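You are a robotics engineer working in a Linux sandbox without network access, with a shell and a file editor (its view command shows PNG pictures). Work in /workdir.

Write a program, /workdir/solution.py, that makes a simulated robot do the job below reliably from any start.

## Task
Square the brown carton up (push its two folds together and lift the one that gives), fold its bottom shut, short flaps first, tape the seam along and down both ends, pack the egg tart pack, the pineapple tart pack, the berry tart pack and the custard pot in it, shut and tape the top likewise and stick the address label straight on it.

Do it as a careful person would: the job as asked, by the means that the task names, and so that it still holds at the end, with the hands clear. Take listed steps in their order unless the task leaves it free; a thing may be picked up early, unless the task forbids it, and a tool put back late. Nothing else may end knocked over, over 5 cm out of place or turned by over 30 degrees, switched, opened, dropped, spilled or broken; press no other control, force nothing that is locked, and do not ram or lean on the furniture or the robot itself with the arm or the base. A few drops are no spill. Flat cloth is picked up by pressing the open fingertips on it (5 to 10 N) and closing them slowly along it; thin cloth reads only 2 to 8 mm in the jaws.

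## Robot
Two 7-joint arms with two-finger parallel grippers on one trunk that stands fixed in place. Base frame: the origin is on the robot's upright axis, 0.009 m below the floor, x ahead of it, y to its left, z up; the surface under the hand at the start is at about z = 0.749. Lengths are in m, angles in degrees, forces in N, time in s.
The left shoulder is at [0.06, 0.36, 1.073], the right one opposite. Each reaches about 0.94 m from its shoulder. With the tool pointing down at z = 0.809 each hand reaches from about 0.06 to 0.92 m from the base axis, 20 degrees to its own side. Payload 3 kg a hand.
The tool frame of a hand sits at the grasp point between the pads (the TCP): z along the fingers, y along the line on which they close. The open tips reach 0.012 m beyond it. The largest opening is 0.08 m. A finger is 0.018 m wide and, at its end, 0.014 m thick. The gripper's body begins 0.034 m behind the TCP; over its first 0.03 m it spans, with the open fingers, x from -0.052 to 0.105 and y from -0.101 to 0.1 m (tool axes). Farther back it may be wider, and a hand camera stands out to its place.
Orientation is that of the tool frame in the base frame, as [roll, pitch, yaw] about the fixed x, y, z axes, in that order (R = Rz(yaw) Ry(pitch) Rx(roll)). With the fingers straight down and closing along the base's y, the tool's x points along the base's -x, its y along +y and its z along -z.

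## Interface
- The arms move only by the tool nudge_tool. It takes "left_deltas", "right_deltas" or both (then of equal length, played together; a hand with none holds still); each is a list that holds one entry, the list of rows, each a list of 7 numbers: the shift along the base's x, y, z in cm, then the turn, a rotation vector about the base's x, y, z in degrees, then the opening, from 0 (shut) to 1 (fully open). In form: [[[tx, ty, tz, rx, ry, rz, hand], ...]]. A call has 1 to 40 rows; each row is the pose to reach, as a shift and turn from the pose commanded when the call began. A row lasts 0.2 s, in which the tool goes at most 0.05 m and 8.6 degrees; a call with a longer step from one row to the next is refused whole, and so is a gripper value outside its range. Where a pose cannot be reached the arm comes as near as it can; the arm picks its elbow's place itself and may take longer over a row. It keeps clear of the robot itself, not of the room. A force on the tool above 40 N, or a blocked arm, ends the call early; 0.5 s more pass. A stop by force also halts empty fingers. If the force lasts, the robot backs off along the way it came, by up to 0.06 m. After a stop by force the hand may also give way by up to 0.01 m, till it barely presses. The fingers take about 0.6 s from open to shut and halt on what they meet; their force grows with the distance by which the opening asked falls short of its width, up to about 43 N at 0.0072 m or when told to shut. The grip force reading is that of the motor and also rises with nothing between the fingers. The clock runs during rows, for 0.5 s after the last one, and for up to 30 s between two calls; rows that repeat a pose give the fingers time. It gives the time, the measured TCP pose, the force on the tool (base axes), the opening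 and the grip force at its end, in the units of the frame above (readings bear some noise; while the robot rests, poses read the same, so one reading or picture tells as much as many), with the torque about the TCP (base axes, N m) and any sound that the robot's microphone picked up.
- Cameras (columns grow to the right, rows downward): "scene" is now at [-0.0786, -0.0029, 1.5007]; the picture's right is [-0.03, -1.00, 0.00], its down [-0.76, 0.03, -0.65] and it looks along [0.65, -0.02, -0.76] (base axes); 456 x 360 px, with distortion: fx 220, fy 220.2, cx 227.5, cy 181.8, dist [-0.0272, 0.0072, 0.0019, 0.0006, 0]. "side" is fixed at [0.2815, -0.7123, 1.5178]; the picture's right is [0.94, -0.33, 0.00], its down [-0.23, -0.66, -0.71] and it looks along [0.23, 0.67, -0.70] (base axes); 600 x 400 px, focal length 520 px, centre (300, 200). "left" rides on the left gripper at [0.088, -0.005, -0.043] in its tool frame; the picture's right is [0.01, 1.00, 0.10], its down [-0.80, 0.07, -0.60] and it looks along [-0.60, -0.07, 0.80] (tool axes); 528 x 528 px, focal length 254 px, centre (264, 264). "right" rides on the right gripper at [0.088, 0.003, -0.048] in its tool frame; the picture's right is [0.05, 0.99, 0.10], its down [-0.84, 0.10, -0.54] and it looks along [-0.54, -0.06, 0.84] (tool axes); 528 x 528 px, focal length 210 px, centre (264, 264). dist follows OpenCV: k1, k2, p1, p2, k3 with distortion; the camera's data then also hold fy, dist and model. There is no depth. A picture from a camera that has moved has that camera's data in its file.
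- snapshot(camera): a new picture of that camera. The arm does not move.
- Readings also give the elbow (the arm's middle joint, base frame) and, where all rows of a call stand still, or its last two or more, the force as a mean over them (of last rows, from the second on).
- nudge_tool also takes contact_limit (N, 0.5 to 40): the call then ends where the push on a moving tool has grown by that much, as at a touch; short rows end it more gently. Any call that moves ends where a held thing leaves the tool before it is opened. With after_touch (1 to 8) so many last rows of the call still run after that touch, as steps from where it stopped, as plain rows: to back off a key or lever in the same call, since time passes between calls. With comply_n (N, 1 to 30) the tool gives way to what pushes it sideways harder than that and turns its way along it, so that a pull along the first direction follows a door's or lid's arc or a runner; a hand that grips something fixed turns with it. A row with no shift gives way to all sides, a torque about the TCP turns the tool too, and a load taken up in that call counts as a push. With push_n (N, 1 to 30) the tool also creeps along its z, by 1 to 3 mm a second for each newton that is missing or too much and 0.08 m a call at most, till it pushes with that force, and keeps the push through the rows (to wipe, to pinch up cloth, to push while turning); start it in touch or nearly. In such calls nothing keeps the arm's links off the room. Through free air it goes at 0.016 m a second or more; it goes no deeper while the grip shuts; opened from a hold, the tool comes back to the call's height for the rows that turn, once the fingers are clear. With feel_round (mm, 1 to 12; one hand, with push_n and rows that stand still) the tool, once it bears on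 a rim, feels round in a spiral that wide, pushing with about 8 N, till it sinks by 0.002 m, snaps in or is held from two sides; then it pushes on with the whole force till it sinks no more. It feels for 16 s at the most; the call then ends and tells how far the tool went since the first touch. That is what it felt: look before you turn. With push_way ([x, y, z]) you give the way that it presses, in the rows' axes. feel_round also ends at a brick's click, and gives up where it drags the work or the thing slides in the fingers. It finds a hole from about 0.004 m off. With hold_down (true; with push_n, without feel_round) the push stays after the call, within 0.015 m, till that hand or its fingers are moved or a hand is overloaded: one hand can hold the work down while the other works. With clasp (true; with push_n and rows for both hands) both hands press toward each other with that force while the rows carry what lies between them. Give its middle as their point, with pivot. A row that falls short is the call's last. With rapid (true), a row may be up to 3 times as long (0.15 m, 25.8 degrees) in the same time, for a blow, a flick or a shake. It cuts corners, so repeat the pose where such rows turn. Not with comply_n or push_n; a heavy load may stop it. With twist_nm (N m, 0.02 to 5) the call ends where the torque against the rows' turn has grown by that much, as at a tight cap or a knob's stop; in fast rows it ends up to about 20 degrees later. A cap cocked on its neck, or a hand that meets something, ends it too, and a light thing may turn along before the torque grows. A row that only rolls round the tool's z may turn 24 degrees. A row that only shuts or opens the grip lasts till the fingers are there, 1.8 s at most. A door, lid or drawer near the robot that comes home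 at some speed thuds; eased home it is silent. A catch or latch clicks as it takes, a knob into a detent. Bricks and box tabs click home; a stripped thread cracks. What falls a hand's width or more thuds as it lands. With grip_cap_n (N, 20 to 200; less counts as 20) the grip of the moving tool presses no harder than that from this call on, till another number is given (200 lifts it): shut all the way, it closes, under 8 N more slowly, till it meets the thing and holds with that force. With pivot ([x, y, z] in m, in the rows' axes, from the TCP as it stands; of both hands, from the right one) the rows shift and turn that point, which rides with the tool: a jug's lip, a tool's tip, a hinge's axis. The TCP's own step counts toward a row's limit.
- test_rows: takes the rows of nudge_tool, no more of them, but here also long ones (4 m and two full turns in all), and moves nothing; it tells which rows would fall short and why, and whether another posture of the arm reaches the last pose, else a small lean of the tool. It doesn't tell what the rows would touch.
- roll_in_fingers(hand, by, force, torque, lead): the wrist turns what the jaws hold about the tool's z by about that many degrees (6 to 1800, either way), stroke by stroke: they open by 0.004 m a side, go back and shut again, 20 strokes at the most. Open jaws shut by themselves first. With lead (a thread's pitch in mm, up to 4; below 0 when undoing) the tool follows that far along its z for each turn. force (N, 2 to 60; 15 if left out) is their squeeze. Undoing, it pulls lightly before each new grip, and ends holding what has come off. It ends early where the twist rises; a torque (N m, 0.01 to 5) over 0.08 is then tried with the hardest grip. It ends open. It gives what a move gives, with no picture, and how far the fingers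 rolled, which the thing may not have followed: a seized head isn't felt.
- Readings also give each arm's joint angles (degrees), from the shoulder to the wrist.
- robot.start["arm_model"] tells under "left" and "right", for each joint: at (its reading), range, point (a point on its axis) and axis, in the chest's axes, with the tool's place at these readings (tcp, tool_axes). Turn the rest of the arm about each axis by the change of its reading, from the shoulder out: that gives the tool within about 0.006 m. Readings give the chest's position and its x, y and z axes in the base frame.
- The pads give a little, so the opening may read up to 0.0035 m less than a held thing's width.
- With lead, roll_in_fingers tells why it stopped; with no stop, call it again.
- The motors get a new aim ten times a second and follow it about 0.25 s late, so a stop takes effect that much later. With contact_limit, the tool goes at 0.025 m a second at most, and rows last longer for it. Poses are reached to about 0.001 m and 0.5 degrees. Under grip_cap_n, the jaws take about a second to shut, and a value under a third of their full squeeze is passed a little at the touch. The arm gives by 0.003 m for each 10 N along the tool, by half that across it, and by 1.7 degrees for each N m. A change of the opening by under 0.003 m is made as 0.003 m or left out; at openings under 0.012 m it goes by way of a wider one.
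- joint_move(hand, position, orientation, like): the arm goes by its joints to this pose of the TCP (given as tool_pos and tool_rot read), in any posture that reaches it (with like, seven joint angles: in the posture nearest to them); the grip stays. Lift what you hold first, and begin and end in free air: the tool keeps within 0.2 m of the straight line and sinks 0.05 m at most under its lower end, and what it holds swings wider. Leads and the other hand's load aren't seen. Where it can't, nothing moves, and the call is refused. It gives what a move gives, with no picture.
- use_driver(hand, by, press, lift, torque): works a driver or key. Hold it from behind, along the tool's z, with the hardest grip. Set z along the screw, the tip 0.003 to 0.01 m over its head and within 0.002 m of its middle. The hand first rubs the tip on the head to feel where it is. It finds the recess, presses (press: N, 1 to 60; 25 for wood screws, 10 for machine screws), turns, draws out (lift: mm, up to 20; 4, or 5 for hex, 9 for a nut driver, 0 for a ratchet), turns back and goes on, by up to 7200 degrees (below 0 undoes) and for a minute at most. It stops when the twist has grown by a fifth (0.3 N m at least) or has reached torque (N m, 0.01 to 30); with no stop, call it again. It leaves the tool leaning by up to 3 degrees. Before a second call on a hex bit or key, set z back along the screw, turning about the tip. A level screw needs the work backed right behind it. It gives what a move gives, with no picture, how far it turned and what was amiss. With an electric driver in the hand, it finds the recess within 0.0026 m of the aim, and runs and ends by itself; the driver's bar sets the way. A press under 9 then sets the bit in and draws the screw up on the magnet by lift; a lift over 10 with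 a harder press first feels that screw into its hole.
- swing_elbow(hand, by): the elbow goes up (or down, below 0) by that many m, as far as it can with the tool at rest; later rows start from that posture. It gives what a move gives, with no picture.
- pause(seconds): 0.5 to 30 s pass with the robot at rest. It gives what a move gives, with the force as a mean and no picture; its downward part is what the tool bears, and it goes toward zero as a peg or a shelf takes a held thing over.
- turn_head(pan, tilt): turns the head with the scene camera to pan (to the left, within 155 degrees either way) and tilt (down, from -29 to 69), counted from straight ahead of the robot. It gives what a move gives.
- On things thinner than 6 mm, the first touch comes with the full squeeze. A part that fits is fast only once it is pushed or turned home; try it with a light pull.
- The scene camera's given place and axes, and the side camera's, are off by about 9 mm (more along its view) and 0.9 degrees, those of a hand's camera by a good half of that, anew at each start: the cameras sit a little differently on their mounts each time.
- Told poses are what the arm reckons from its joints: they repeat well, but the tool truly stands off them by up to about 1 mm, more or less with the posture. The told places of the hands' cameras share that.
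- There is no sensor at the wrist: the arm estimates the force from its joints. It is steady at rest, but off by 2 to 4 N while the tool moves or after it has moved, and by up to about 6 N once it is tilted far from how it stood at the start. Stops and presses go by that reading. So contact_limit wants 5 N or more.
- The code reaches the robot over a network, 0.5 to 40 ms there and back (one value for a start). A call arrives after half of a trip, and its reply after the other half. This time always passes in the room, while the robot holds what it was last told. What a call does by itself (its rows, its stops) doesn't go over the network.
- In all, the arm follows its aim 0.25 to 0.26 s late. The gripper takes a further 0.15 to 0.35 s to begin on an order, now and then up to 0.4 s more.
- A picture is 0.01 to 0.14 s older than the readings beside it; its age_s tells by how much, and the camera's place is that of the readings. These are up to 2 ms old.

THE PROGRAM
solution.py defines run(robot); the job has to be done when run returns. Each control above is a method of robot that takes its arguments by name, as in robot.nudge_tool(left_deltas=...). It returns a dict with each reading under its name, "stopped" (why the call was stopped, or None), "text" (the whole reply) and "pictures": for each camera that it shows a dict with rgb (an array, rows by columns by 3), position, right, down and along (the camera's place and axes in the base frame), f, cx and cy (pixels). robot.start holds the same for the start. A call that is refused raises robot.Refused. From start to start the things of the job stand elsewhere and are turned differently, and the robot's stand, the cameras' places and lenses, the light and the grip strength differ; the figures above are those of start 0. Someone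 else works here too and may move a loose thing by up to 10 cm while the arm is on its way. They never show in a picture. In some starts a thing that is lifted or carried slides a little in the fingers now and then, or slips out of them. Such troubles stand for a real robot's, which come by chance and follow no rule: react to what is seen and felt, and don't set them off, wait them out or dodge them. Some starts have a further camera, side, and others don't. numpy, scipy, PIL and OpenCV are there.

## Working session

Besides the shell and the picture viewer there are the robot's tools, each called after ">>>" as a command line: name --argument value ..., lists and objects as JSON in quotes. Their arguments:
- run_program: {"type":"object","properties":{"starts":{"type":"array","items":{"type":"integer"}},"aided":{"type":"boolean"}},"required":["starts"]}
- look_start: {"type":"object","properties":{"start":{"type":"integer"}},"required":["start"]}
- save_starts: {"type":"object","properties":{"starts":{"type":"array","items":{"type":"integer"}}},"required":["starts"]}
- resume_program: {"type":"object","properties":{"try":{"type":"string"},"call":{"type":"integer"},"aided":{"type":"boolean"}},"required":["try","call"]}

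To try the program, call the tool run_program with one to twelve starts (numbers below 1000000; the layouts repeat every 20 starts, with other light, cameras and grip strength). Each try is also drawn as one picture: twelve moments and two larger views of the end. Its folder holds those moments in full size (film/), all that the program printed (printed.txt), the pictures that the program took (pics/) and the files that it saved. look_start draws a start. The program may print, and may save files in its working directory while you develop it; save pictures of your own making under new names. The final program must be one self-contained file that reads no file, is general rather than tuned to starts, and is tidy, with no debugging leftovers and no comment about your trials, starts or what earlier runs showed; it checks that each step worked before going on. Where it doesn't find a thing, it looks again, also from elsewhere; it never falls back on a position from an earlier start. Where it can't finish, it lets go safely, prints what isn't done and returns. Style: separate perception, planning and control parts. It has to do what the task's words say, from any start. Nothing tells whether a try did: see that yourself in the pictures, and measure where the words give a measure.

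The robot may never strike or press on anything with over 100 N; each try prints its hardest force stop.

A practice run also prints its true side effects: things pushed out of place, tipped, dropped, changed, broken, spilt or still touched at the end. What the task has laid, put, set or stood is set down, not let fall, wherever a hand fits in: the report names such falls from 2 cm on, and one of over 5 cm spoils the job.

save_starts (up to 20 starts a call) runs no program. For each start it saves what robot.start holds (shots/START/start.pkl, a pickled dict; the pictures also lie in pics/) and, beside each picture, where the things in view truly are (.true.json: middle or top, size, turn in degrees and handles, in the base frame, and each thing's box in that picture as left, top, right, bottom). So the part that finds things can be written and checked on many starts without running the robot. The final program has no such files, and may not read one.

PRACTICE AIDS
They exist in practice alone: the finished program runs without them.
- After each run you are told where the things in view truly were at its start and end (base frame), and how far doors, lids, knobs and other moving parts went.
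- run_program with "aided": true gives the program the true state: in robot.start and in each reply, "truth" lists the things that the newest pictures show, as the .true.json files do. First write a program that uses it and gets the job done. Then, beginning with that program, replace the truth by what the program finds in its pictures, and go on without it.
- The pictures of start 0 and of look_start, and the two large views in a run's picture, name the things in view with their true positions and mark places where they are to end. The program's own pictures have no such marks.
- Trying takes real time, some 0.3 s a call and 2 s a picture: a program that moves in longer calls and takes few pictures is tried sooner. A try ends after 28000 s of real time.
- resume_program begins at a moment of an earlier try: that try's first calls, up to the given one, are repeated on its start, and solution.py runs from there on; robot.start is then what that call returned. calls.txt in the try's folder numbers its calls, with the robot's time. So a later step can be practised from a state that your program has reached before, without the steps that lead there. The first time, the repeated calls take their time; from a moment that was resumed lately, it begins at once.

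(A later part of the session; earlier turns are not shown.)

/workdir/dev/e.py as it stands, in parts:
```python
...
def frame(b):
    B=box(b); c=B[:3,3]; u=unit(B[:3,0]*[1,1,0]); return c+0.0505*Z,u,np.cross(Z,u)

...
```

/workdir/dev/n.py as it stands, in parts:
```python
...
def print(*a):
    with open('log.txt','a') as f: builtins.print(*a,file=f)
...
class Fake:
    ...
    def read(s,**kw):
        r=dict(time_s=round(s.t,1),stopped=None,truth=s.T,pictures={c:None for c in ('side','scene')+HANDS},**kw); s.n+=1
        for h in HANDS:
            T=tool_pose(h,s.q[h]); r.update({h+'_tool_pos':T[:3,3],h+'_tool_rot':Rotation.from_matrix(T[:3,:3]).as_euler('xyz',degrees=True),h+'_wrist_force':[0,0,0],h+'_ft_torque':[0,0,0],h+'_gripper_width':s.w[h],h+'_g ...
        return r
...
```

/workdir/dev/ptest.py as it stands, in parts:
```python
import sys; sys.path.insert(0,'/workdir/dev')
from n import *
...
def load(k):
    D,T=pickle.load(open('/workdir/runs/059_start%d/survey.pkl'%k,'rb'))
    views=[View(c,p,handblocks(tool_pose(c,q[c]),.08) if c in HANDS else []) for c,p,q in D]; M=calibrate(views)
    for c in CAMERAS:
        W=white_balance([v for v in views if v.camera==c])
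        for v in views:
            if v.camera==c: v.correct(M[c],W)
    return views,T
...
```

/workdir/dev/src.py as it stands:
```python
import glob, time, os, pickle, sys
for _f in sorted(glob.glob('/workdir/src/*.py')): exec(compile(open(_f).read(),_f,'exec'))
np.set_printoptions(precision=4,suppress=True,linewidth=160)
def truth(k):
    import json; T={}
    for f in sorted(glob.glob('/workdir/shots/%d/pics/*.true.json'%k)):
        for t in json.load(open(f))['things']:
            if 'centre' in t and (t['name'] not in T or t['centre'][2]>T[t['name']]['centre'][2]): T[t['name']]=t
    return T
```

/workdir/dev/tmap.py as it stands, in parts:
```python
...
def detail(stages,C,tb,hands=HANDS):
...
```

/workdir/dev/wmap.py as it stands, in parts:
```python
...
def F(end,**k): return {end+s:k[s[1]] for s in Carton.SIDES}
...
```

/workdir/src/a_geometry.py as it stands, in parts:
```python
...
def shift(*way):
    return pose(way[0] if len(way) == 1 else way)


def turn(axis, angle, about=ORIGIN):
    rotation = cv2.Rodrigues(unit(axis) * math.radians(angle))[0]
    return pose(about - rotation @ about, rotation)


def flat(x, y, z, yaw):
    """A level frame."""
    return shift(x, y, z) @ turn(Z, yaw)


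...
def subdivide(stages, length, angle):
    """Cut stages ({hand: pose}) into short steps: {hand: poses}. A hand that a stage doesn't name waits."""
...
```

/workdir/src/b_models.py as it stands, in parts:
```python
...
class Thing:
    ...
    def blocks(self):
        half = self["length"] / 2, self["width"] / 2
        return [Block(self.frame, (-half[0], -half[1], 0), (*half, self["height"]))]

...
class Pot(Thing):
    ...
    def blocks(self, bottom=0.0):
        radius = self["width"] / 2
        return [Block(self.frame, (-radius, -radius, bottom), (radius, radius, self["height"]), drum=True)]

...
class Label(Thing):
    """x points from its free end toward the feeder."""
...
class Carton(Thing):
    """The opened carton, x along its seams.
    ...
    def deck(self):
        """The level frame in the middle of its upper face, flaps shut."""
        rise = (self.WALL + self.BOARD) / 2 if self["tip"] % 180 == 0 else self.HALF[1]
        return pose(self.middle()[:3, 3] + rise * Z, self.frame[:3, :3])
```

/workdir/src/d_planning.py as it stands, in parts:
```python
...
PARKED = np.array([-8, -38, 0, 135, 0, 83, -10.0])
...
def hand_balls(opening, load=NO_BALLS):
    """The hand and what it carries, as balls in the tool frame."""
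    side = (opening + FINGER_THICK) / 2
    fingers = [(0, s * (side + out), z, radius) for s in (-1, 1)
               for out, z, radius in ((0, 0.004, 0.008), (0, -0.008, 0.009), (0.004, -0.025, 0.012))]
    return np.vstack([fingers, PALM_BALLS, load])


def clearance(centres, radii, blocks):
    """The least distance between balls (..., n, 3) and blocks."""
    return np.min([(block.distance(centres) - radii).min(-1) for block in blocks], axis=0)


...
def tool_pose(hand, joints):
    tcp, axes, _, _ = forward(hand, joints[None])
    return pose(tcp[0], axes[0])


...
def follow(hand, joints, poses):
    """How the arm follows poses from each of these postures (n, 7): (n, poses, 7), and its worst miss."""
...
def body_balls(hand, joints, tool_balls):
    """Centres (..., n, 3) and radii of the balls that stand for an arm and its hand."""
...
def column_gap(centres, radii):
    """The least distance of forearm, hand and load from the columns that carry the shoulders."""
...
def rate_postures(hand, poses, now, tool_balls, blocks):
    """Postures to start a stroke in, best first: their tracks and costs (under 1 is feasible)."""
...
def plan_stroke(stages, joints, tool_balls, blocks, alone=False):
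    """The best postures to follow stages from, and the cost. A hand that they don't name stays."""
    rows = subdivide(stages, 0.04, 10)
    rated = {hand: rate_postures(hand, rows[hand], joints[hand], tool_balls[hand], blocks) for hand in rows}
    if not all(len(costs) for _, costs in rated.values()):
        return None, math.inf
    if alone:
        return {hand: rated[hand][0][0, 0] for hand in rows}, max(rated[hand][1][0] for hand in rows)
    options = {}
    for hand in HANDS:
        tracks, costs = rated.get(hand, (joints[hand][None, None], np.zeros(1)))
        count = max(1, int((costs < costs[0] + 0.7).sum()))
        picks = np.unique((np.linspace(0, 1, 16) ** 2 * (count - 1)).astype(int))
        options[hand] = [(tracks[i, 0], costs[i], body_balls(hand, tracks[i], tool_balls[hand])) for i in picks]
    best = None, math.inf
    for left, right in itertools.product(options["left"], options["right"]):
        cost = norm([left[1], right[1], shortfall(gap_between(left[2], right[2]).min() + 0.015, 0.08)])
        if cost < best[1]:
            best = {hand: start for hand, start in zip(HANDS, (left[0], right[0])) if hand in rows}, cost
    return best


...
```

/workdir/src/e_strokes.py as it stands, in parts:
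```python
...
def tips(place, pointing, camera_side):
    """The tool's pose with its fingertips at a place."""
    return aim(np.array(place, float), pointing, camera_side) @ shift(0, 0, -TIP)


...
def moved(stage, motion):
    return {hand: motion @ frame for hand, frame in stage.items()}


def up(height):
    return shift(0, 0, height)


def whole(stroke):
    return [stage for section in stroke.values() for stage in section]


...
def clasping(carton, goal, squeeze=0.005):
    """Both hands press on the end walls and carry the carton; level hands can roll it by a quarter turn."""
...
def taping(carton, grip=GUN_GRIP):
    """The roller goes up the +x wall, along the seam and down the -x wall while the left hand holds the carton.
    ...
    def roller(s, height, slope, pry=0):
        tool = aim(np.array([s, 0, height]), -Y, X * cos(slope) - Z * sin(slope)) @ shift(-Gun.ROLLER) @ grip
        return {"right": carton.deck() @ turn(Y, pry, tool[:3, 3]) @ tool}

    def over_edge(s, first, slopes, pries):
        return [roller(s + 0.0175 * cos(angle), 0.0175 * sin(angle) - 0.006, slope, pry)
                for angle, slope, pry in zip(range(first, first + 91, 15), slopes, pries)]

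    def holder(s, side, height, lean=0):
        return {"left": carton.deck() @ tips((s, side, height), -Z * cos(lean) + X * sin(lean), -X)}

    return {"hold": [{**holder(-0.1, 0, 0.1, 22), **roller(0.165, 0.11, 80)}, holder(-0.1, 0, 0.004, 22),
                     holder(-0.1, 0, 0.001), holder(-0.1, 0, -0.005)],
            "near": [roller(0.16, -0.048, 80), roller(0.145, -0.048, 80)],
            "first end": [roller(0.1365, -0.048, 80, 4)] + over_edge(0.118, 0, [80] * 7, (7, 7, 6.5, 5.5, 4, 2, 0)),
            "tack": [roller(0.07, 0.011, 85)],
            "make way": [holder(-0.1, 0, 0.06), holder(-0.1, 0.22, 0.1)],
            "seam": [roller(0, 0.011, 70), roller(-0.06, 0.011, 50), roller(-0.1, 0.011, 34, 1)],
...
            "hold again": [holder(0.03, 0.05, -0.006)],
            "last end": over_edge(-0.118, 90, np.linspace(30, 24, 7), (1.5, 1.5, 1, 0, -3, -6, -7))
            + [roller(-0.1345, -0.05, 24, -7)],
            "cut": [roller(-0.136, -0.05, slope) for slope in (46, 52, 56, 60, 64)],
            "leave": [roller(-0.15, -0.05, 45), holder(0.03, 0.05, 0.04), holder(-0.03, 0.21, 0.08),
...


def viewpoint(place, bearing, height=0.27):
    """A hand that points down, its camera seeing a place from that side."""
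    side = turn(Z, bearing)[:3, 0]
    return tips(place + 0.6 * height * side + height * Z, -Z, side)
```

```bash
cd /workdir && ls src
python3 - <<'E'
p='/workdir/src/e_strokes.py'; s=open(p).read()
s=s.replace('''holder(0.03, 0.05, 0.05), holder(0.05, 0.2, 0.17),
                      roller(-0.17, -0.04, 45), roller(-0.17, 0.06, 45)]}''','''holder(0.03, 0.05, 0.04), holder(-0.03, 0.21, 0.08),
                      roller(-0.165, -0.04, 45), roller(-0.165, 0.05, 45)]}''')
s=s.replace('"make way": [holder(-0.1, 0, 0.06), holder(-0.1, 0.2, 0.2)]','"make way": [holder(-0.1, 0, 0.06), holder(-0.1, 0.22, 0.1)]')
s=s.replace('"come back": [holder(0.03, 0.1, 0.1), holder(0.03, 0.05, 0.015)]','"come back": [holder(0.02, 0.15, 0.06), holder(0.03, 0.05, 0.015)]')
open(p,'w').write(s)
E
cd dev; export OMP_NUM_THREADS=1 OPENBLAS_NUM_THREADS=1; LEAF=1 python3 wmap.py "(.5,.54,.58,.61)" "(-.16,-.12,-.08,-.04,0)" "(-55,-60,-65)"
```

```text
a_geometry.py
b_models.py
c_perception.py
d_planning.py
e_strokes.py
f_control.py
            r1  sh  lo  tp  r2  up  sp  sh  lo  tp
0.50 -0.16 -55 641   9  17  62 999  14  29  11  50  68 
0.50 -0.12 -55 159   9  18  70 999  14  23  10  48  68 
0.50 -0.08 -55 109   9  18  98 156  14  23  10  42  72 
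0.50 -0.04 -55  77   9  18 215 129  21  20  10  39  74 
0.50  0.00 -55 124   9  17 537 203  21  18  16  37 168 
0.54 -0.16 -55 999   9  17  75 999  14  21  10  34  79 
0.54 -0.12 -55 139   9  17  93 999  15  18  10  37  63 
0.54 -0.08 -55  93   9  17 111 139  14  16  10  35  62 
0.54 -0.04 -55  60   9  16 202  96  19  17  10  34  77 
0.54  0.00 -55  42   9  16 120  93  19  18  10  34 122 
0.58 -0.16 -55 999  10  17 274 999  16  42  11  32 115 
0.58 -0.12 -55 812  10  16 143 999  19  17  11  33  70 
0.58 -0.08 -55 454  10  16  81 999  23  17  10  33  61 
0.58 -0.04 -55 374   9  16  73 999  19  21  10  33  59 
0.58  0.00 -55 421   9  15  89 999  25  19  10  33  70 
0.61 -0.16 -55 999  12  17 999 999  55 860  12  32 999 
0.61 -0.12 -55 999  10  16 478 999  56  67  12  33 129 
0.61 -0.08 -55 999  10  16 112 999  71  26  11  32  69 
0.61 -0.04 -55 999  10  16  89 999 106  18  11  33  61 
0.61  0.00 -55 999  10  15  75 999 225  18  11  33  61 
0.50 -0.16 -60 135   9  19  77 999  14  32  10  73  74 
0.50 -0.12 -60  92  10  19  86 133  21  24   9  61  70 
0.50 -0.08 -60  57   9  20 179  87  27  24  10  50  77 
0.50 -0.04 -60  49   8  19 300  73  18  19  10  40 137 
0.50  0.00 -60  67   9  19 630 116  20  19  10  40 312 
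0.54 -0.16 -60 111   9  18  96 150  14  25  10  39  74 
0.54 -0.12 -60  74   9  18 118 106  20  20  10  39  66 
0.54 -0.08 -60  48   9  18 205  69  26  17  10  45  63 
0.54 -0.04 -60  38   8  17 409  45  17  17  10  36  85 
0.54  0.00 -60  30   8  16 648  42  19  20   9  36 194 
0.58 -0.16 -60 109  10  17 999 636  15 169  15  33 314 
0.58 -0.12 -60  69   9  17 127 244  20  25  11  34  78 
0.58 -0.08 -60  50   9  17  93 154  23  19  10  35  65 
0.58 -0.04 -60  33   9  16  78 136  16  26  10  34  63 
0.58  0.00 -60  29   9  16  96 187  18  19  10  35  93 
0.61 -0.16 -60 999  11  18 999 999  20 999  12  38 999 
0.61 -0.12 -60 999  10  17 999 999  24 449  12  34 423 
0.61 -0.08 -60 638   9  16 178 999  20  42  12  34  87 
0.61 -0.04 -60 435   9  16  95 999  26  19  10  34  68 
0.61  0.00 -60 480   9  16  84 999  39  19  10  39  66 
0.50 -0.16 -65  71  17  21  94 103  14  34   9  94  74 
0.50 -0.12 -65  48  17  22 125  68  28  25   9  82  86 
0.50 -0.08 -65  39  11  22 170  48  30  25   9  61 480 
0.50 -0.04 -65  32  12  21 445  40  17  20   9  49 759 
0.50  0.00 -65  36   8  19 837  53  20  20   9  40 999 
0.54 -0.16 -65  57   9  19 145  81  14  32  11  47  87 
0.54 -0.12 -65  41   8  19 174  49  25  24   9  41  71 
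0.54 -0.08 -65  25   8  19 230  40  26  20   9  41  69 
0.54 -0.04 -65  20   8  18 336  18  17  19   9  39 117 
0.54  0.00 -65  14   8  16 545  26  20  20   9  37 225 
0.58 -0.16 -65  38   9  18 999  63  15 999  20  36 999 
0.58 -0.12 -65  26   9  18 390  39  22  67  10  35 114 
0.58 -0.08 -65  17   8  17 108  25  23  22  10  38  72 
0.58 -0.04 -65  15   8  17  91  22  17  27   9  36  74 +
0.58  0.00 -65  16   8  16 102  23  20  20   9  44  97 
0.61 -0.16 -65  88  12  19 999 945  20 999  10  92 999 
0.61 -0.12 -65  49   9  18 999 390  22 999  18  39 999 
0.61 -0.08 -65  33   9  17 720 208  16 146  10  39 204 
0.61 -0.04 -65  27   8  16 192 159  19  35  10  59  85 
0.61  0.00 -65  27   9  16 140 191  20  21  10  43  72 
```

```bash
cd /workdir/dev && cat > /tmp/a.py <<'E'
import sys; sys.path.insert(0,'/workdir/dev')
from tmap import *
tb={'left':hand_balls(.03),'right':hand_balls(.022,gl)}
def fam(stages,C):
    rows=subdivide([{'right':s['right']} for s in stages if 'right' in s],.04,10)['right']; B=TB+C.blocks()
    W,c=rate_postures('right',rows,PARKED,tb['right'],B); out=''
    for sel in (W[:,0,0]<0,W[:,0,0]>0):
        if not sel.any(): continue
        w=W[sel][0]; bb=body_balls('right',w,tb['right']); m=np.minimum(w-JOINT_LOW,JOINT_HIGH-w); m[:,3]=np.minimum(w[:,3]-35,2*(174-w[:,3])); i,j=np.unravel_index(m.argmin(),m.shape)
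        l=clearance(bb[0][:,:15],ARM_RADII,B+ROBOT_BLOCKS); cg=column_gap(*bb); jk=abs(np.diff(w,axis=0)).max(1)
        out+=' | %.2f j%d=%d@%d l%d@%d c%d@%d jk%d@%d'%(c[sel][0],j+1,w[i,j],i,1000*l.min(),l.argmin(),1000*cg.min(),cg.argmin(),jk.max(),jk.argmax())
    each=[rate_postures('right',[r],PARKED,tb['right'],B)[1][0] for r in rows]
    return out+' | single %.2f@%d'%(max(each),np.argmax(each))
for a in ((.54,-.04,-60),(.54,-.08,-65),(.54,-.12,-65),(.5,-.08,-65),(.58,-.08,-65),(.58,-.12,-65),(.54,-.08,-75)):
    S=Carton().but(flat(*a[:2],zt,a[2]),tip=-180,**F('bottom',x=90,y=90)); st=taping(S)
    print(a,fam(whole(st),S)); print('      core        ',fam(whole(st)[4:-5],S)); print('            ',detail(whole(st),S,tb))
n=[]
for k in st: n+=[{'right':s['right']} for s in st[k] if 'right' in s]; print(k,len(subdivide(n,.04,10)['right']),end=', ')
E
export OMP_NUM_THREADS=1 OPENBLAS_NUM_THREADS=1; LEAF=1 python3 /tmp/a.py
```

```text
(0.54, -0.04, -60)  | 11.55 j6=-32@5 l-100@35 c22@33 jk27@3 | 4.02 j7=97@42 l-30@35 c22@33 jk26@1 | single 0.44@33
      core          | 0.57 j2=72@2 l150@28 c22@29 jk10@21 | 2.30 j7=108@11 l-6@31 c22@29 jk9@11 | single 0.44@29
             4.10 l j4=81@45/79 l99@49 c158@3 ms0 r j7=97@65/79 l-30@58 c22@56 ms1 gap -2@65
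(0.54, -0.08, -65)  | 10.48 j6=-34@5 l-93@33 c40@33 jk24@3 | 2.15 j7=97@42 l-16@35 c40@33 jk19@1 | single 0.19@5
      core          | 0.33 j2=74@2 l166@1 c40@29 jk11@21 | 1.22 j7=108@2 l14@31 c40@29 jk7@11 | single 0.19@1
             2.30 l j4=70@45/79 l99@49 c182@3 ms0 r j7=97@65/79 l-16@58 c40@56 ms0 gap -5@65
(0.54, -0.12, -65)  | 11.79 j6=-51@33 l-84@37 c41@33 jk15@42 | 1.52 j7=98@42 l11@35 c74@33 jk26@1 | single 0.19@42
      core          | 0.37 j2=76@2 l152@29 c74@29 jk13@21 | 0.48 j5=-145@0 l30@31 c74@29 jk7@11 | single 0.19@38
             1.75 l j4=60@45/79 l99@49 c198@3 ms0 r j7=98@65/79 l11@58 c74@56 ms1 gap -7@65
(0.5, -0.08, -65)  | 15.12 j6=-59@33 l-78@37 c-18@33 jk14@20 | 1.52 j7=99@6 l7@35 c20@33 jk21@1 | single 0.48@34
      core          | 0.69 j2=77@2 l130@26 c20@29 jk14@21 | 1.27 j7=105@2 l18@31 c20@29 jk6@11 | single 0.48@30
             1.70 l j4=82@45/79 l99@49 c154@3 ms0 r j7=99@13/79 l7@58 c20@56 ms0 gap -3@65
(0.58, -0.08, -65)  | 0.31 j7=87@42 l166@5 c66@33 jk15@42 | 3.26 j7=97@42 l-27@35 c66@33 jk25@1 | single 0.20@5
      core          | 0.26 j2=71@2 l166@1 c66@29 jk9@21 | 1.63 j7=106@11 l0@31 c66@29 jk8@12 | single 0.20@1
             1.08 l j4=53@77/79 l99@49 c202@3 ms0 r j7=87@65/79 l166@12 c66@56 ms0 gap -14@53
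(0.58, -0.12, -65)  | 1.03 j7=90@42 l166@5 c96@33 jk18@42 | 1.51 j7=115@0 l27@35 c96@33 jk9@16 | single 0.19@5
      core          | 0.28 j2=73@2 l166@1 c96@29 jk11@21 | 0.75 j7=101@11 l19@31 c96@29 jk7@12 | single 0.19@1
             3.91 l j4=27@45/79 l99@49 c209@3 ms1 r j7=90@65/79 l166@12 c96@56 ms1 gap -49@65
(0.54, -0.08, -75)  | 6.75 j7=144@6 l103@33 c38@33 jk25@1 | 3.67 j7=131@6 l60@33 c38@33 jk22@1 | single 0.21@34
      core          | 0.34 j2=71@4 l166@1 c38@29 jk11@19 | 1.36 j7=109@2 l12@29 c38@29 jk6@31 | single 0.21@30
             3.89 l j4=55@78/79 l99@49 c183@3 ms0 r j7=131@13/79 l60@56 c38@56 ms0 gap -24@78
hold 1, near 6, first end 15, tack 16, make way 16, seam 27, come back 27, hold again 27, last end 36, cut 43, leave 49, 
```

```bash
cd /workdir && python3 - <<'E'
p='/workdir/src/e_strokes.py'; s=open(p).read()
a=s.index("    def holder(s, side, height, lean=0):"); b=s.index("def viewpoint")
s=s[:a]+'''    def holder(s, side, height, lean=0):
        camera_side = Y - X if side else -X
        return {"left": carton.deck() @ tips((s, side, height), -Z * cos(lean) + X * sin(lean), camera_side)}

    return {"hold": [{**holder(-0.1, 0, 0.1, 22), **roller(0.18, -0.01, 80)}, holder(-0.1, 0, 0.004, 22),
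                     holder(-0.1, 0, 0.001), holder(-0.1, 0, -0.005)],
            "near": [roller(0.16, -0.048, 80), roller(0.145, -0.048, 80)],
            "first end": [roller(0.1365, -0.048, 80, 4)] + over_edge(0.118, 0, [80] * 7, (7, 7, 6.5, 5.5, 4, 2, 0)),
            "tack": [roller(0.07, 0.011, 85)],
            "make way": [holder(-0.1, 0, 0.05), holder(-0.1, 0.22, 0.09)],
            "seam": [roller(0, 0.011, 70), roller(-0.06, 0.011, 50), roller(-0.1, 0.011, 34, 1)],
            "come back": [holder(0.02, 0.15, 0.06), holder(0.03, 0.05, 0.015)],
            "hold again": [holder(0.03, 0.05, -0.006)],
            "last end": over_edge(-0.118, 90, np.linspace(30, 24, 7), (1.5, 1.5, 1, 0, -3, -6, -7))
            + [roller(-0.1345, -0.05, 24, -7)],
            "cut": [roller(-0.136, -0.05, slope) for slope in (46, 52, 56, 60, 64)],
            "leave": [roller(-0.165, -0.04, 45), holder(0.03, 0.05, 0.06)]}


'''+s[b:]
open(p,'w').write(s)
E
cd dev; export OMP_NUM_THREADS=1 OPENBLAS_NUM_THREADS=1; LEAF=1 python3 wmap.py "(.5,.53,.56,.59)" "(-.14,-.09,-.04,0.01)" "(-60,-67,-75)"
```

```text
            r1  sh  lo  tp  r2  up  sp  sh  lo  tp
0.50 -0.14 -60 113   9  19  71 156  16  27  10  67  63 
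0.50 -0.09 -60  66  10  20  82  95  27  24   9  51  74 +
0.50 -0.04 -60  49   8  19 126  73  18  19  10  40 134 
0.50  0.01 -60  67   9  18 357 122  21  19  11  39 371 
0.53 -0.14 -60  96   8  18  87 135  19  24  10  41  64 
0.53 -0.09 -60  57   9  18  80  81  15  21   9  40  64 +
0.53 -0.04 -60  37   8  18  99  46  21  18   9  38  98 +
0.53  0.01 -60  34   9  16 256  45  20  21   9  36 267 
0.56 -0.14 -60  81   9  17 106 120  14  20  10  36  70 
0.56 -0.09 -60  45   9  17  94  73  20  19  10  36  64 +
0.56 -0.04 -60  34   9  17  92  50  21  17  10  35  68 +
0.56  0.01 -60  31   9  16 158  56  18  19   9  35 164 
0.59 -0.14 -60 133  10  17 533 999  16 123  13  38 211 
0.59 -0.09 -60  75   9  17 103 704  21  19  11  51  68 
0.59 -0.04 -60  54   9  16  84 487  21  22  10  34  63 
0.59  0.01 -60  68   9  15  98 859  19  19  10  35  88 
0.50 -0.14 -67  44  12  22  82  64  29  28   9 104  69 
0.50 -0.09 -67  32  11  23  98  39  16  25   9  69  91 +
0.50 -0.04 -67  31  12  21 237  34  23  21   9  45 245 
0.50  0.01 -67  29   9  19 471  42  20  20   9  39 481 
0.53 -0.14 -67  38   9  20  96  51  27  26   9  51  74 +
0.53 -0.09 -67  20   9  20  81  35  22  21   9  43  70 +
0.53 -0.04 -67  17   8  19 143  18  19  20   9  39 149 
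0.53  0.01 -67  19   8  17 285  25  20  21   9  38 294 
0.56 -0.14 -67  27   8  19 322  36  19  60  10  51 112 
0.56 -0.09 -67  16   8  19  95  23  23  22   9  38  72 +
0.56 -0.04 -67  13   8  17  97  27  17  20   9  41  88 +
0.56  0.01 -67  14   8  16 157  16  20  21   9  46 157 
0.59 -0.14 -67  21   9  19 999  36  21 999  19  43 999 
0.59 -0.09 -67  16   9  18 262  21  17  65  10  38 115 
0.59 -0.04 -67  14   8  16 101  18  18  21   9  39  72 
0.59  0.01 -67  15   8  16  97  27  21  22   9  50  88 +
0.50 -0.14 -75  13   7  28 104  15  92  28   9 138  79 
0.50 -0.09 -75  13   7  27 123  25  96  24  10  93 116 
0.50 -0.04 -75  14   7  23 227  15  94  21  17  53 217 
0.50  0.01 -75  13   7  17 317  26  67  27  12  48 297 
0.53 -0.14 -75  14   9  24 178  15  23  49   9  80 108 
0.53 -0.09 -75  12  11  23 110  13  26  23   8  50  85 
0.53 -0.04 -75  12  10  19 122  24  26  22   8  54 114 
0.53  0.01 -75  15   8  17 149  23  25  25   8  53 146 
0.56 -0.14 -75  13   8  21 988  14  25 998  20  52 431 
0.56 -0.09 -75  13   9  20 160  14  18  44   9  48 109 
0.56 -0.04 -75  13   7  17 117  13  22  23   9  58  85 
0.56  0.01 -75  11   7  16 109  16  25  25   8  64  88 
0.59 -0.14 -75  14  10  24 999  14  17 999  10 195 999 
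0.59 -0.09 -75  13   9  19 783  14  21 916  10  56 404 
0.59 -0.04 -75  13   7  17 189  15  21  54   8  68 147 
0.59  0.01 -75  13   7  16 149  14  24  26   8  71 107 
```

```bash
cd /workdir/dev && sed -i 's/cost = norm(\[left\[1\], right\[1\], shortfall(gap_between(left\[2\], right\[2\]).min() + 0.015, 0.08)\])/cost = norm([left[1], right[1], shortfall(gap_between(left[2], right[2]).min() + 0.015, 0.08)], 4)/' ../src/d_planning.py && cat > /tmp/a.py <<'E'
import sys; sys.path.insert(0,'/workdir/dev')
from tmap import *
tb={'left':hand_balls(.03),'right':hand_balls(.022,gl)}
for a in ((.55,-.07,-64),(.52,-.11,-64),(.58,-.03,-64)):
    S=Carton().but(flat(*a[:2],zt,a[2]),tip=-180,**F('bottom',x=90,y=90)); Q=S.but(tip=0,**F('top',x=90,y=90))
    for C in (S,Q):
        st=taping(C); print(a,detail(whole(st),C,tb))
        g,_=plan_stroke(whole(st),{h:PARKED for h in HANDS},tb,TB+C.blocks()); rows=subdivide(whole(st),.04,10)
        (A,ra),(B,rb)=[body_balls(h,follow(h,g[h][None],rows[h])[0][0],tb[h]) for h in HANDS]
        D=norm(A[:,:,None]-B[:,None],axis=3)-ra[:,None]-rb; print('   ',[(i,int(1000*d.min()),*map(int,np.unravel_index(d.argmin(),d.shape))) for i,d in enumerate(D) if d.min()<.012][::2])
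n=[]
for k in st: n+=st[k]; print(k,len(subdivide(n,.04,10)['left']),end=', ')
print(len(ra))
E
export OMP_NUM_THREADS=1 OPENBLAS_NUM_THREADS=1; LEAF=1 python3 /tmp/a.py
```

```text
(0.55, -0.07, -64) 0.74 l j4=70@43/69 l99@47 c194@3 ms0 r j2=73@11/69 l166@10 c40@54 ms0 gap -3@63
    [(47, 2, 6, 21), (50, 9, 3, 9), (62, 9, 8, 22)]
(0.55, -0.07, -64) 0.56 l j6=5@3/69 l99@47 c183@3 ms0 r j5=-145@10/69 l132@56 c40@54 ms0 gap 7@63
    [(63, 7, 8, 22)]
(0.52, -0.11, -64) 0.76 l j4=72@43/69 l99@47 c194@3 ms0 r j5=-146@9/69 l33@56 c60@54 ms0 gap -3@63
    [(47, 6, 6, 21), (50, 9, 3, 9), (62, 8, 8, 22)]
(0.52, -0.11, -64) 0.56 l j6=3@3/69 l99@47 c185@3 ms0 r j2=80@11/69 l129@54 c60@54 ms0 gap 6@63
    [(63, 6, 9, 21)]
(0.58, -0.03, -64) 0.69 l j4=67@43/69 l99@47 c199@3 ms0 r j2=76@11/69 l166@10 c32@54 ms0 gap 0@63
    [(47, 0, 6, 21), (49, 1, 3, 9), (51, 0, 3, 9), (60, 9, 6, 9), (62, 3, 6, 9), (64, 3, 6, 9)]
(0.58, -0.03, -64) 0.62 l j4=72@43/69 l99@47 c185@3 ms0 r j5=-144@10/69 l132@56 c32@54 ms0 gap 4@63
    [(61, 11, 6, 9), (63, 4, 7, 9)]
hold 8, near 11, first end 20, tack 21, make way 29, seam 40, come back 47, hold again 48, last end 57, cut 64, leave 69, 41
```

```bash
cd /workdir && python3 - <<'E'
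p='/workdir/src/e_strokes.py'; s=open(p).read()
s=s.replace('''    def holder(s, side, height, lean=0):
        camera_side = Y - X if side else -X
        return {"left": carton.deck() @ tips((s, side, height), -Z * cos(lean) + X * sin(lean), camera_side)}
''','''    def astride(side, height, lean=0):
        return {"left": carton.deck() @ tips((-0.1, side, height), -Z * cos(lean) + X * sin(lean), -X)}

    def beside(side, height):
        return {"left": carton.deck() @ tips((0.04, side, height), -Z + 0.1 * (X - Y), Y - X)}
''')
s=s.replace('''[{**holder(-0.1, 0, 0.1, 22), **roller(0.18, -0.01, 80)}, holder(-0.1, 0, 0.004, 22),
                     holder(-0.1, 0, 0.001), holder(-0.1, 0, -0.005)]''','''[{**astride(0, 0.1, 22), **roller(0.18, -0.01, 80)}, astride(0, 0.004, 22), astride(0, 0.001),
                     astride(0, -0.005)]''')
s=s.replace('[holder(-0.1, 0, 0.05), holder(-0.1, 0.22, 0.09)]','[astride(0, 0.05), astride(0.22, 0.09)]')
s=s.replace('[holder(0.02, 0.15, 0.06), holder(0.03, 0.05, 0.015)]','[beside(0.13, 0.05), beside(0.05, 0.015)]')
s=s.replace('[holder(0.03, 0.05, -0.006)]','[beside(0.05, -0.005)]').replace('holder(0.03, 0.05, 0.06)','beside(0.05, 0.06)')
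open(p,'w').write(s)
E
cd dev; export OMP_NUM_THREADS=1 OPENBLAS_NUM_THREADS=1; LEAF=1 python3 wmap.py "(.5,.53,.56,.59)" "(-.14,-.1,-.06,-.02,.02)" "(-64,)"
```

```text
            r1  sh  lo  tp  r2  up  sp  sh  lo  tp
0.50 -0.14 -64  66  10  17  53  98  14  23   9  79  52 +
0.50 -0.10 -64  46   9  18  65  64  29  20   8  62  58 *+
0.50 -0.06 -64  36  10  17 114  48  29  18   8  41 117 
0.50 -0.02 -64  36   7  16 275  51  17  16   8  31 288 
0.50  0.02 -64  40   7  14 511  65  20  17   8  30 522 
0.53 -0.14 -64  55   7  15  70  78  19  20   9  38  48 +
0.53 -0.10 -64  35   7  15  67  50  26  18   8  33  47 *+
0.53 -0.06 -64  24   7  15  70  29  16  15   8  31  76 +
0.53 -0.02 -64  28   7  14 172  30  19  17   8  30 184 
0.53  0.02 -64  26   7  12 329  29  21  22   8  29 340 
0.56 -0.14 -64  44   7  14  93  61  22  29   9  29  58 +
0.56 -0.10 -64  27   7  14  78  40  26  16   8  32  47 +
0.56 -0.06 -64  15   7  13  60  30  19  17   8  28  48 *+
0.56 -0.02 -64  12   7  13  89  26  21  16   7  30  97 +
0.56  0.02 -64  13   7  12 177  19  20  17   7  29 186 
0.59 -0.14 -64  33   8  14 999  90  23 661  19  28 403 
0.59 -0.10 -64  20   7  14 121  60  18  44   9  28  66 
0.59 -0.06 -64  15   7  13  89  48  20  22   8  30  47 +
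0.59 -0.02 -64  15   7  12  72  49  19  17   8  55  49 *+
0.59  0.02 -64  18   7  12  85  95  19  19   8  32  81 +
```

```bash
cd /workdir && python3 - <<'E'
p='/workdir/src/e_strokes.py'; s=open(p).read()
b=s.index("def viewpoint")
s=s[:b]+'''LABEL_PINCH = np.array([-0.048, -0.018, 0])    # in the label's frame: on the end that overhangs the feeder


def on_label(frame, slope, camera_side, out=0.0, height=0.0):
    """The right hand from the label's -y side, one finger over it and one under it."""
    return {"right": frame @ tips(LABEL_PINCH - out * Y + height * Z, Y * cos(slope) - Z * sin(slope), camera_side * X)}


def peeling(label, camera_side):
    pinch = on_label(label.frame, 28, camera_side)
    return {"near": [on_label(label.frame, 28, camera_side, 0.04, height) for height in (0.1, 0)], "pinch": [pinch],
            "peel": [moved(pinch, shift(height * Z - back * label.frame[:3, 0]))
                     for back, height in ((0.01, 0.005), (0.03, 0.015), (0.05, 0.045), (0.06, 0.1))]}


def sticking(spot, slope, camera_side):
    """The right hand lays the label on a spot; the left presses it on while the right lets go, and then all over."""
    def presser(x, y, height):
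        return {"left": spot @ tips((x, y, height + 0.003), -Z * cos(20) - Y * sin(20), Y)}

    def holder(out, height):
        return on_label(spot, slope, camera_side, out, height)

    return {"lay": [{**holder(0, 0.09), **presser(0, 0.1, 0.1)}, holder(0, 0.016)],
            "near": [presser(0.01, 0.01, 0.015)], "pin": [presser(0.01, 0.01, -0.003)],
            "let go": [holder(0, 0.022), holder(0.05, 0.022)], "leave": [holder(0.06, 0.08), presser(0.01, 0.01, 0.015)],
            "rub": [presser(x, y, height) for x, y in ((0.025, 0.025), (-0.025, 0.025), (-0.025, -0.025), (0.025, -0.025))
                    for height in (0.015, -0.003, -0.003, 0.015)] + [presser(0, 0.03, 0.07)]}


'''+s[b:]
open(p,'w').write(s)
E
cd dev; cat > /tmp/a.py <<'E'
import sys; sys.path.insert(0,'/workdir/dev')
from tmap import *
Q=Carton().but(flat(.548,-.078,zt,-64),tip=0,**F('bottom',x=90,y=90),**F('top',x=90,y=90))
def f(a):
    G=Q.but(flat(*a[:2],zt,a[2]))
    return [c(clasping(Q,G),Q.but(up(-1)),.06)]+[c(sticking(G.deck()@shift(0,-.036,0),e,cs),G,.01) for cs in (-1,1) for e in (10,20,30,40)]
A=[(x,y,yaw) for x,y in ((.548,-.078),(.6,0),(.52,0.02),(.45,-.03)) for yaw in (-64,-45,-30,-15)]
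with Pool(2) as p:
    for a,r in zip(A,p.map(f,A)): print(a,' '.join('%3d'%min(999,100*v) for v in r))
L={}
for k in range(20):
    T=truth(k); f='/workdir/runs/059_start%d/survey.pkl'%k
    if os.path.exists(f): T=pickle.load(open(f,'rb'))[1]
    if 'address label' in T:
        t=T['address label']; l=Label().but(flat(*t['centre'][:2],zt+.075,t['yaw']+90))
        print(k,t['centre'][:2],t['yaw']+90,['%.2f'%c(peeling(l,cs),Q) for cs in (-1,1)])
E
export OMP_NUM_THREADS=1 OPENBLAS_NUM_THREADS=1; LEAF=1 python3 /tmp/a.py
```

```text
(0.548, -0.078, -64)   9 150 211 115  61 148 211 112  60
(0.548, -0.078, -45)   9 113 123 111  64 112 125 112  43
(0.548, -0.078, -30)  10  21  22  25  33  25  27  30  35
(0.548, -0.078, -15)  10  20  24  28  34  78  35  30  34
(0.6, 0, -64)   9  98 101  62  75  99 101  60  75
(0.6, 0, -45)  10 999 203 127  46 999 201 123  40
(0.6, 0, -30)  11  20  22  25  33  24  27  35  34
(0.6, 0, -15)  14  19  22  24  33  52  38  32  34
(0.52, 0.02, -64)   9  35  36  31  53  34  36  31  53
(0.52, 0.02, -45)  10 999 999 190  50 999 999 184  45
(0.52, 0.02, -30)  10  45  49  40  33  46  51  95  35
(0.52, 0.02, -15)  11  20  22  26  36  25  27  28  34
(0.45, -0.03, -64)   9  63  36  28  35  63  36  28  35
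(0.45, -0.03, -45)   9 999 999 326  83 999 999 321  78
(0.45, -0.03, -30)   9 128 136  68  44 126 137  70  45
(0.45, -0.03, -15)  10  73  30  30  36  72  29  29  35
0 [0.776, -0.291] 16.0 ['0.27', '0.84']
1 [0.781, -0.382] -8.0 ['0.10', '0.41']
2 [0.732, -0.376] 1.0 ['0.11', '0.49']
3 [0.806, -0.39] -17.0 ['0.11', '0.35']
4 [0.822, -0.248] -17.0 ['0.10', '0.30']
5 [0.76, -0.189] 4.0 ['0.10', '0.37']
6 [0.79, -0.439] -22.0 ['0.10', '0.33']
7 [0.814, -0.477] 9.0 ['inf', 'inf']
8 [0.806, -0.339] 29.0 ['inf', 'inf']
9 [0.792, -0.381] -32.0 ['0.12', '0.28']
10 [0.895, -0.305] -13.0 ['0.13', '0.43']
11 [0.846, -0.253] -30.0 ['0.11', '0.29']
12 [0.738, -0.476] -5.0 ['0.11', '0.55']
13 [0.874, -0.419] -1.0 ['inf', 'inf']
14 [0.863, -0.335] -12.0 ['0.12', '0.41']
15 [0.841, -0.251] -25.0 ['0.13', '0.29']
16 [0.735, -0.339] -15.0 ['0.10', '0.30']
17 [0.858, -0.314] 2.0 ['1.24', '1.30']
18 [0.73, -0.329] 31.0 ['inf', 'inf']
19 [0.874, -0.458] 30.0 ['inf', 'inf']
```

```bash
cd /workdir && python3 - <<'E'
p='/workdir/src/e_strokes.py'; s=open(p).read()
a=s.index("LABEL_PINCH ="); b=s.index("def viewpoint")
s=s[:a]+'''def on_label(frame, heading, camera_side, slope, out=0.0, height=0.0):
    """The right hand at a side of the label's free end, one finger over it and one under it."""
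    way = turn(Z, heading)[:3, 0]
    spot = np.array([-0.048, -0.02 * np.sign(heading), height]) - out * way
    return {"right": frame @ tips(spot, way * cos(slope) - Z * sin(slope), camera_side * np.cross(way, Z))}


def peeling(label, hold, slope):
    """`hold` is the hand's heading against the label and the side of its camera."""
    pinch = on_label(label.frame, *hold, slope)
    return {"near": [on_label(label.frame, *hold, slope, 0.04, height) for height in (0.08, 0)], "pinch": [pinch],
            "peel": [moved(pinch, shift(height * Z - back * label.frame[:3, 0]))
                     for back, height in ((0.01, 0.005), (0.03, 0.015), (0.05, 0.045), (0.06, 0.1))]}


def sticking(spot, hold, slope):
    """The right hand lays the label on a spot; the left presses it on while the right lets go, and then all over."""
    def presser(x, y, height):
        away = np.sign(hold[0]) * Y
        return {"left": spot @ tips(x * X + y * away + (height + 0.003) * Z, -Z * cos(20) - away * sin(20), away)}

    def holder(out, height):
        return on_label(spot, *hold, slope, out, height)

    return {"lay": [{**holder(0, 0.09), **presser(0, 0.1, 0.1)}, holder(0, 0.016)],
            "near": [presser(0.01, 0.01, 0.015)], "pin": [presser(0.01, 0.01, -0.003)],
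            "let go": [holder(0, 0.022), holder(0.05, 0.022)], "leave": [holder(0.06, 0.08), presser(0.01, 0.01, 0.015)],
            "rub": [presser(x, y, height) for x, y in ((0.025, 0.025), (-0.025, 0.025), (-0.025, -0.025), (0.025, -0.025))
                    for height in (0.015, -0.003, -0.003, 0.015)] + [presser(0, 0.03, 0.07)]}


'''+s[b:]
open(p,'w').write(s)
E
cd dev; cat > /tmp/a.py <<'E'
import sys; sys.path.insert(0,'/workdir/dev')
from tmap import *
for k in range(20):
    T=truth(k); f='/workdir/runs/059_start%d/survey.pkl'%k
    if os.path.exists(f): T=pickle.load(open(f,'rb'))[1]
    t=T['address label']; l=Label().but(flat(*t['centre'][:2],zt+.075,t['yaw']+90)); lf=T.get('carton leaflet')
    print('%2d'%k,t['centre'][:2],t['yaw']+90,' | '.join(' '.join('%3d'%min(999,100*min(c(peeling(l,(d,cs),e),l) for cs in (-np.sign(d),))) for d in (90,75,60,-90,-75,-60)) for e in (28,42)),lf and (lf['centre'][:2],lf['yaw']))
E
export OMP_NUM_THREADS=1 OPENBLAS_NUM_THREADS=1; python3 /tmp/a.py
```

```text
 0 [0.776, -0.291] 16.0  28  10  10  11  12  13 |  12   9   9  10  10  10 ([0.85, 0.057], -89.0)
 1 [0.781, -0.382] -8.0  10   9  14  14  11  11 |   9   9  10  11  10  10 None
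 2 [0.732, -0.376] 1.0  10   9  11  11  11  11 |   9   8   8  10   9  10 None
 3 [0.806, -0.39] -17.0  10  12  11 999  14  11 |  10   9  12 180  11  11 ([0.964, -0.012], -102.0)
 4 [0.822, -0.248] -17.0  11  14  11 999 999  22 |   9  11  15 999 999  12 None
 5 [0.76, -0.189] 4.0  10   9  11  25  12  11 |   9   9  10  13  11  10 None
 6 [0.79, -0.439] -22.0  10  10  11 999  13  11 |   9   9  10  75  11  10 ([0.875, -0.074], -87.0)
 7 [0.814, -0.477] 9.0 999  99  11  11  13  11 | 999  17  10  10  11  12 None
 8 [0.806, -0.339] 29.0 999 999  13  11  11  12 | 999 250  11  10  10  12 None
 9 [0.792, -0.381] -32.0  10  12  11 999 999  15 |   9  10  11 999 237  12 None
10 [0.895, -0.305] -13.0  12  12  15 999 999 108 |  11  11  12 999 999  42 None
11 [0.846, -0.253] -30.0  14  12  14 999 999 999 |  11  13  14 999 999 999 None
12 [0.738, -0.476] -5.0  11  10   9  10  10  15 |  10   9   9   9  10   9 ([0.883, -0.148], -95.0)
13 [0.874, -0.419] -1.0 999  18  12 353  13  13 | 999  11  10  53  11  12 None
14 [0.863, -0.335] -12.0  12  12  14 999 801  13 |  11  10  11 999  95  12 None
15 [0.841, -0.251] -25.0  12  11  13 999 999 999 |  10  11  13 999 999 999 None
16 [0.735, -0.339] -15.0   9  10  10  18  11  10 |   9   8  12  12  10  10 ([0.905, 0.026], -94.0)
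17 [0.858, -0.314] 2.0 135  11  12 569  13  12 |  25  10  10  69  12  11 ([0.865, -0.005], -85.0)
18 [0.73, -0.329] 31.0 999  15  10  11  11  11 |  32  11   9  10  15  12 None
19 [0.874, -0.458] 30.0 999 999 999  15  13  14 | 999 999 999  11  14  15 None
```

```bash
cd /workdir
python3 - <<'E'
import sys; sys.path.insert(0,'/workdir/dev')
from src import *
D,T=pickle.load(open('/workdir/runs/059_start0/survey.pkl','rb'))
for c,p,q in D:
    if c in HANDS: F=tool_pose(c,q[c]); print(c,at(F,0,0,TIP).round(2),F[:3,2].round(2),F[:3,0].round(2),q[c].round())
print(D[1][1].keys())
for k in (0,3,6,12,16,19):
    T=pickle.load(open('/workdir/runs/059_start%d/survey.pkl'%k,'rb'))[1]
    print(k,[(n,t['centre'][:2],t['size']) for n,t in T.items() if not any(w in n for w in ('carton','pack','pot','label','gun'))])
E
sed -n 1,30p runs/055_start4/printed.txt | cut -c1-300; ls runs/055_start4 runs/059_start0; head -3 runs/055_start4/calls.txt | cut -c1-200
```

```text
left [0.48 0.1  1.04] [-0.    0.1  -0.99] [-0.94  0.34  0.03] [ 23.  -5.  10. 127.  -4.  61.  16.]
left [0.65 0.22 1.03] [-0.52  0.05 -0.85] [-0.85  0.06  0.52] [  9.  35.   5.  71.   1. 105.  10.]
left [0.57 0.31 1.05] [ 0.11 -0.08 -0.99] [-0.13  0.99 -0.1 ] [  6.  -9.  -1. 132.   5.  51. -80.]
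left [ 0.56 -0.01  1.05] [-0.08  0.11 -0.99] [-0.2  -0.98 -0.09] [ 92.  40. -72.  92.  33.  83.  94.]
left [0.51 0.09 1.05] [ 0.01 -0.56 -0.83] [-0.1  -0.82  0.56] [ 64. -12. -40. 136.  35.  43.  85.]
right [ 0.48 -0.09  1.04] [-0.06  0.08 -0.99] [-0.96 -0.27  0.04] [ 16.  -7.  14. 129.   9.  59.  10.]
right [ 0.64 -0.21  1.03] [-0.52  0.14 -0.84] [-0.85  0.    0.52] [ 12.  33.  -4.  75.  15. 102.  10.]
right [ 0.56 -0.31  1.05] [-0.08  0.11 -0.99] [-0.19 -0.98 -0.09] [-14.  -5.  17. 124.   9.  65. -80.]
right [0.57 0.01 1.05] [ 0.11 -0.08 -0.99] [-0.13  0.99 -0.09] [-78. -39. 101. 102.  34.  69.  97.]
right [ 0.51 -0.09  1.05] [ 0.19  0.56 -0.8 ] [-0.04  0.82  0.57] [-27. -19.  51. 139.  65.  45.  71.]
dict_keys(['position', 'right', 'down', 'along', 'f', 'cx', 'cy', 'age_s', 'rgb'])
runs/055_start4:
calls.txt
film
film.png
log.txt
pics
printed.txt
solution.py

runs/059_start0:
calls.txt
film
film.png
log.txt
pics
printed.txt
solution.py
survey.pkl
1 3.1 s nudge_tool
2 5.3 s nudge_tool
3 7.0 s nudge_toolTraceback (most recent call last):
  File "<stdin>", line 9, in <module>
KeyError: 'size'
```

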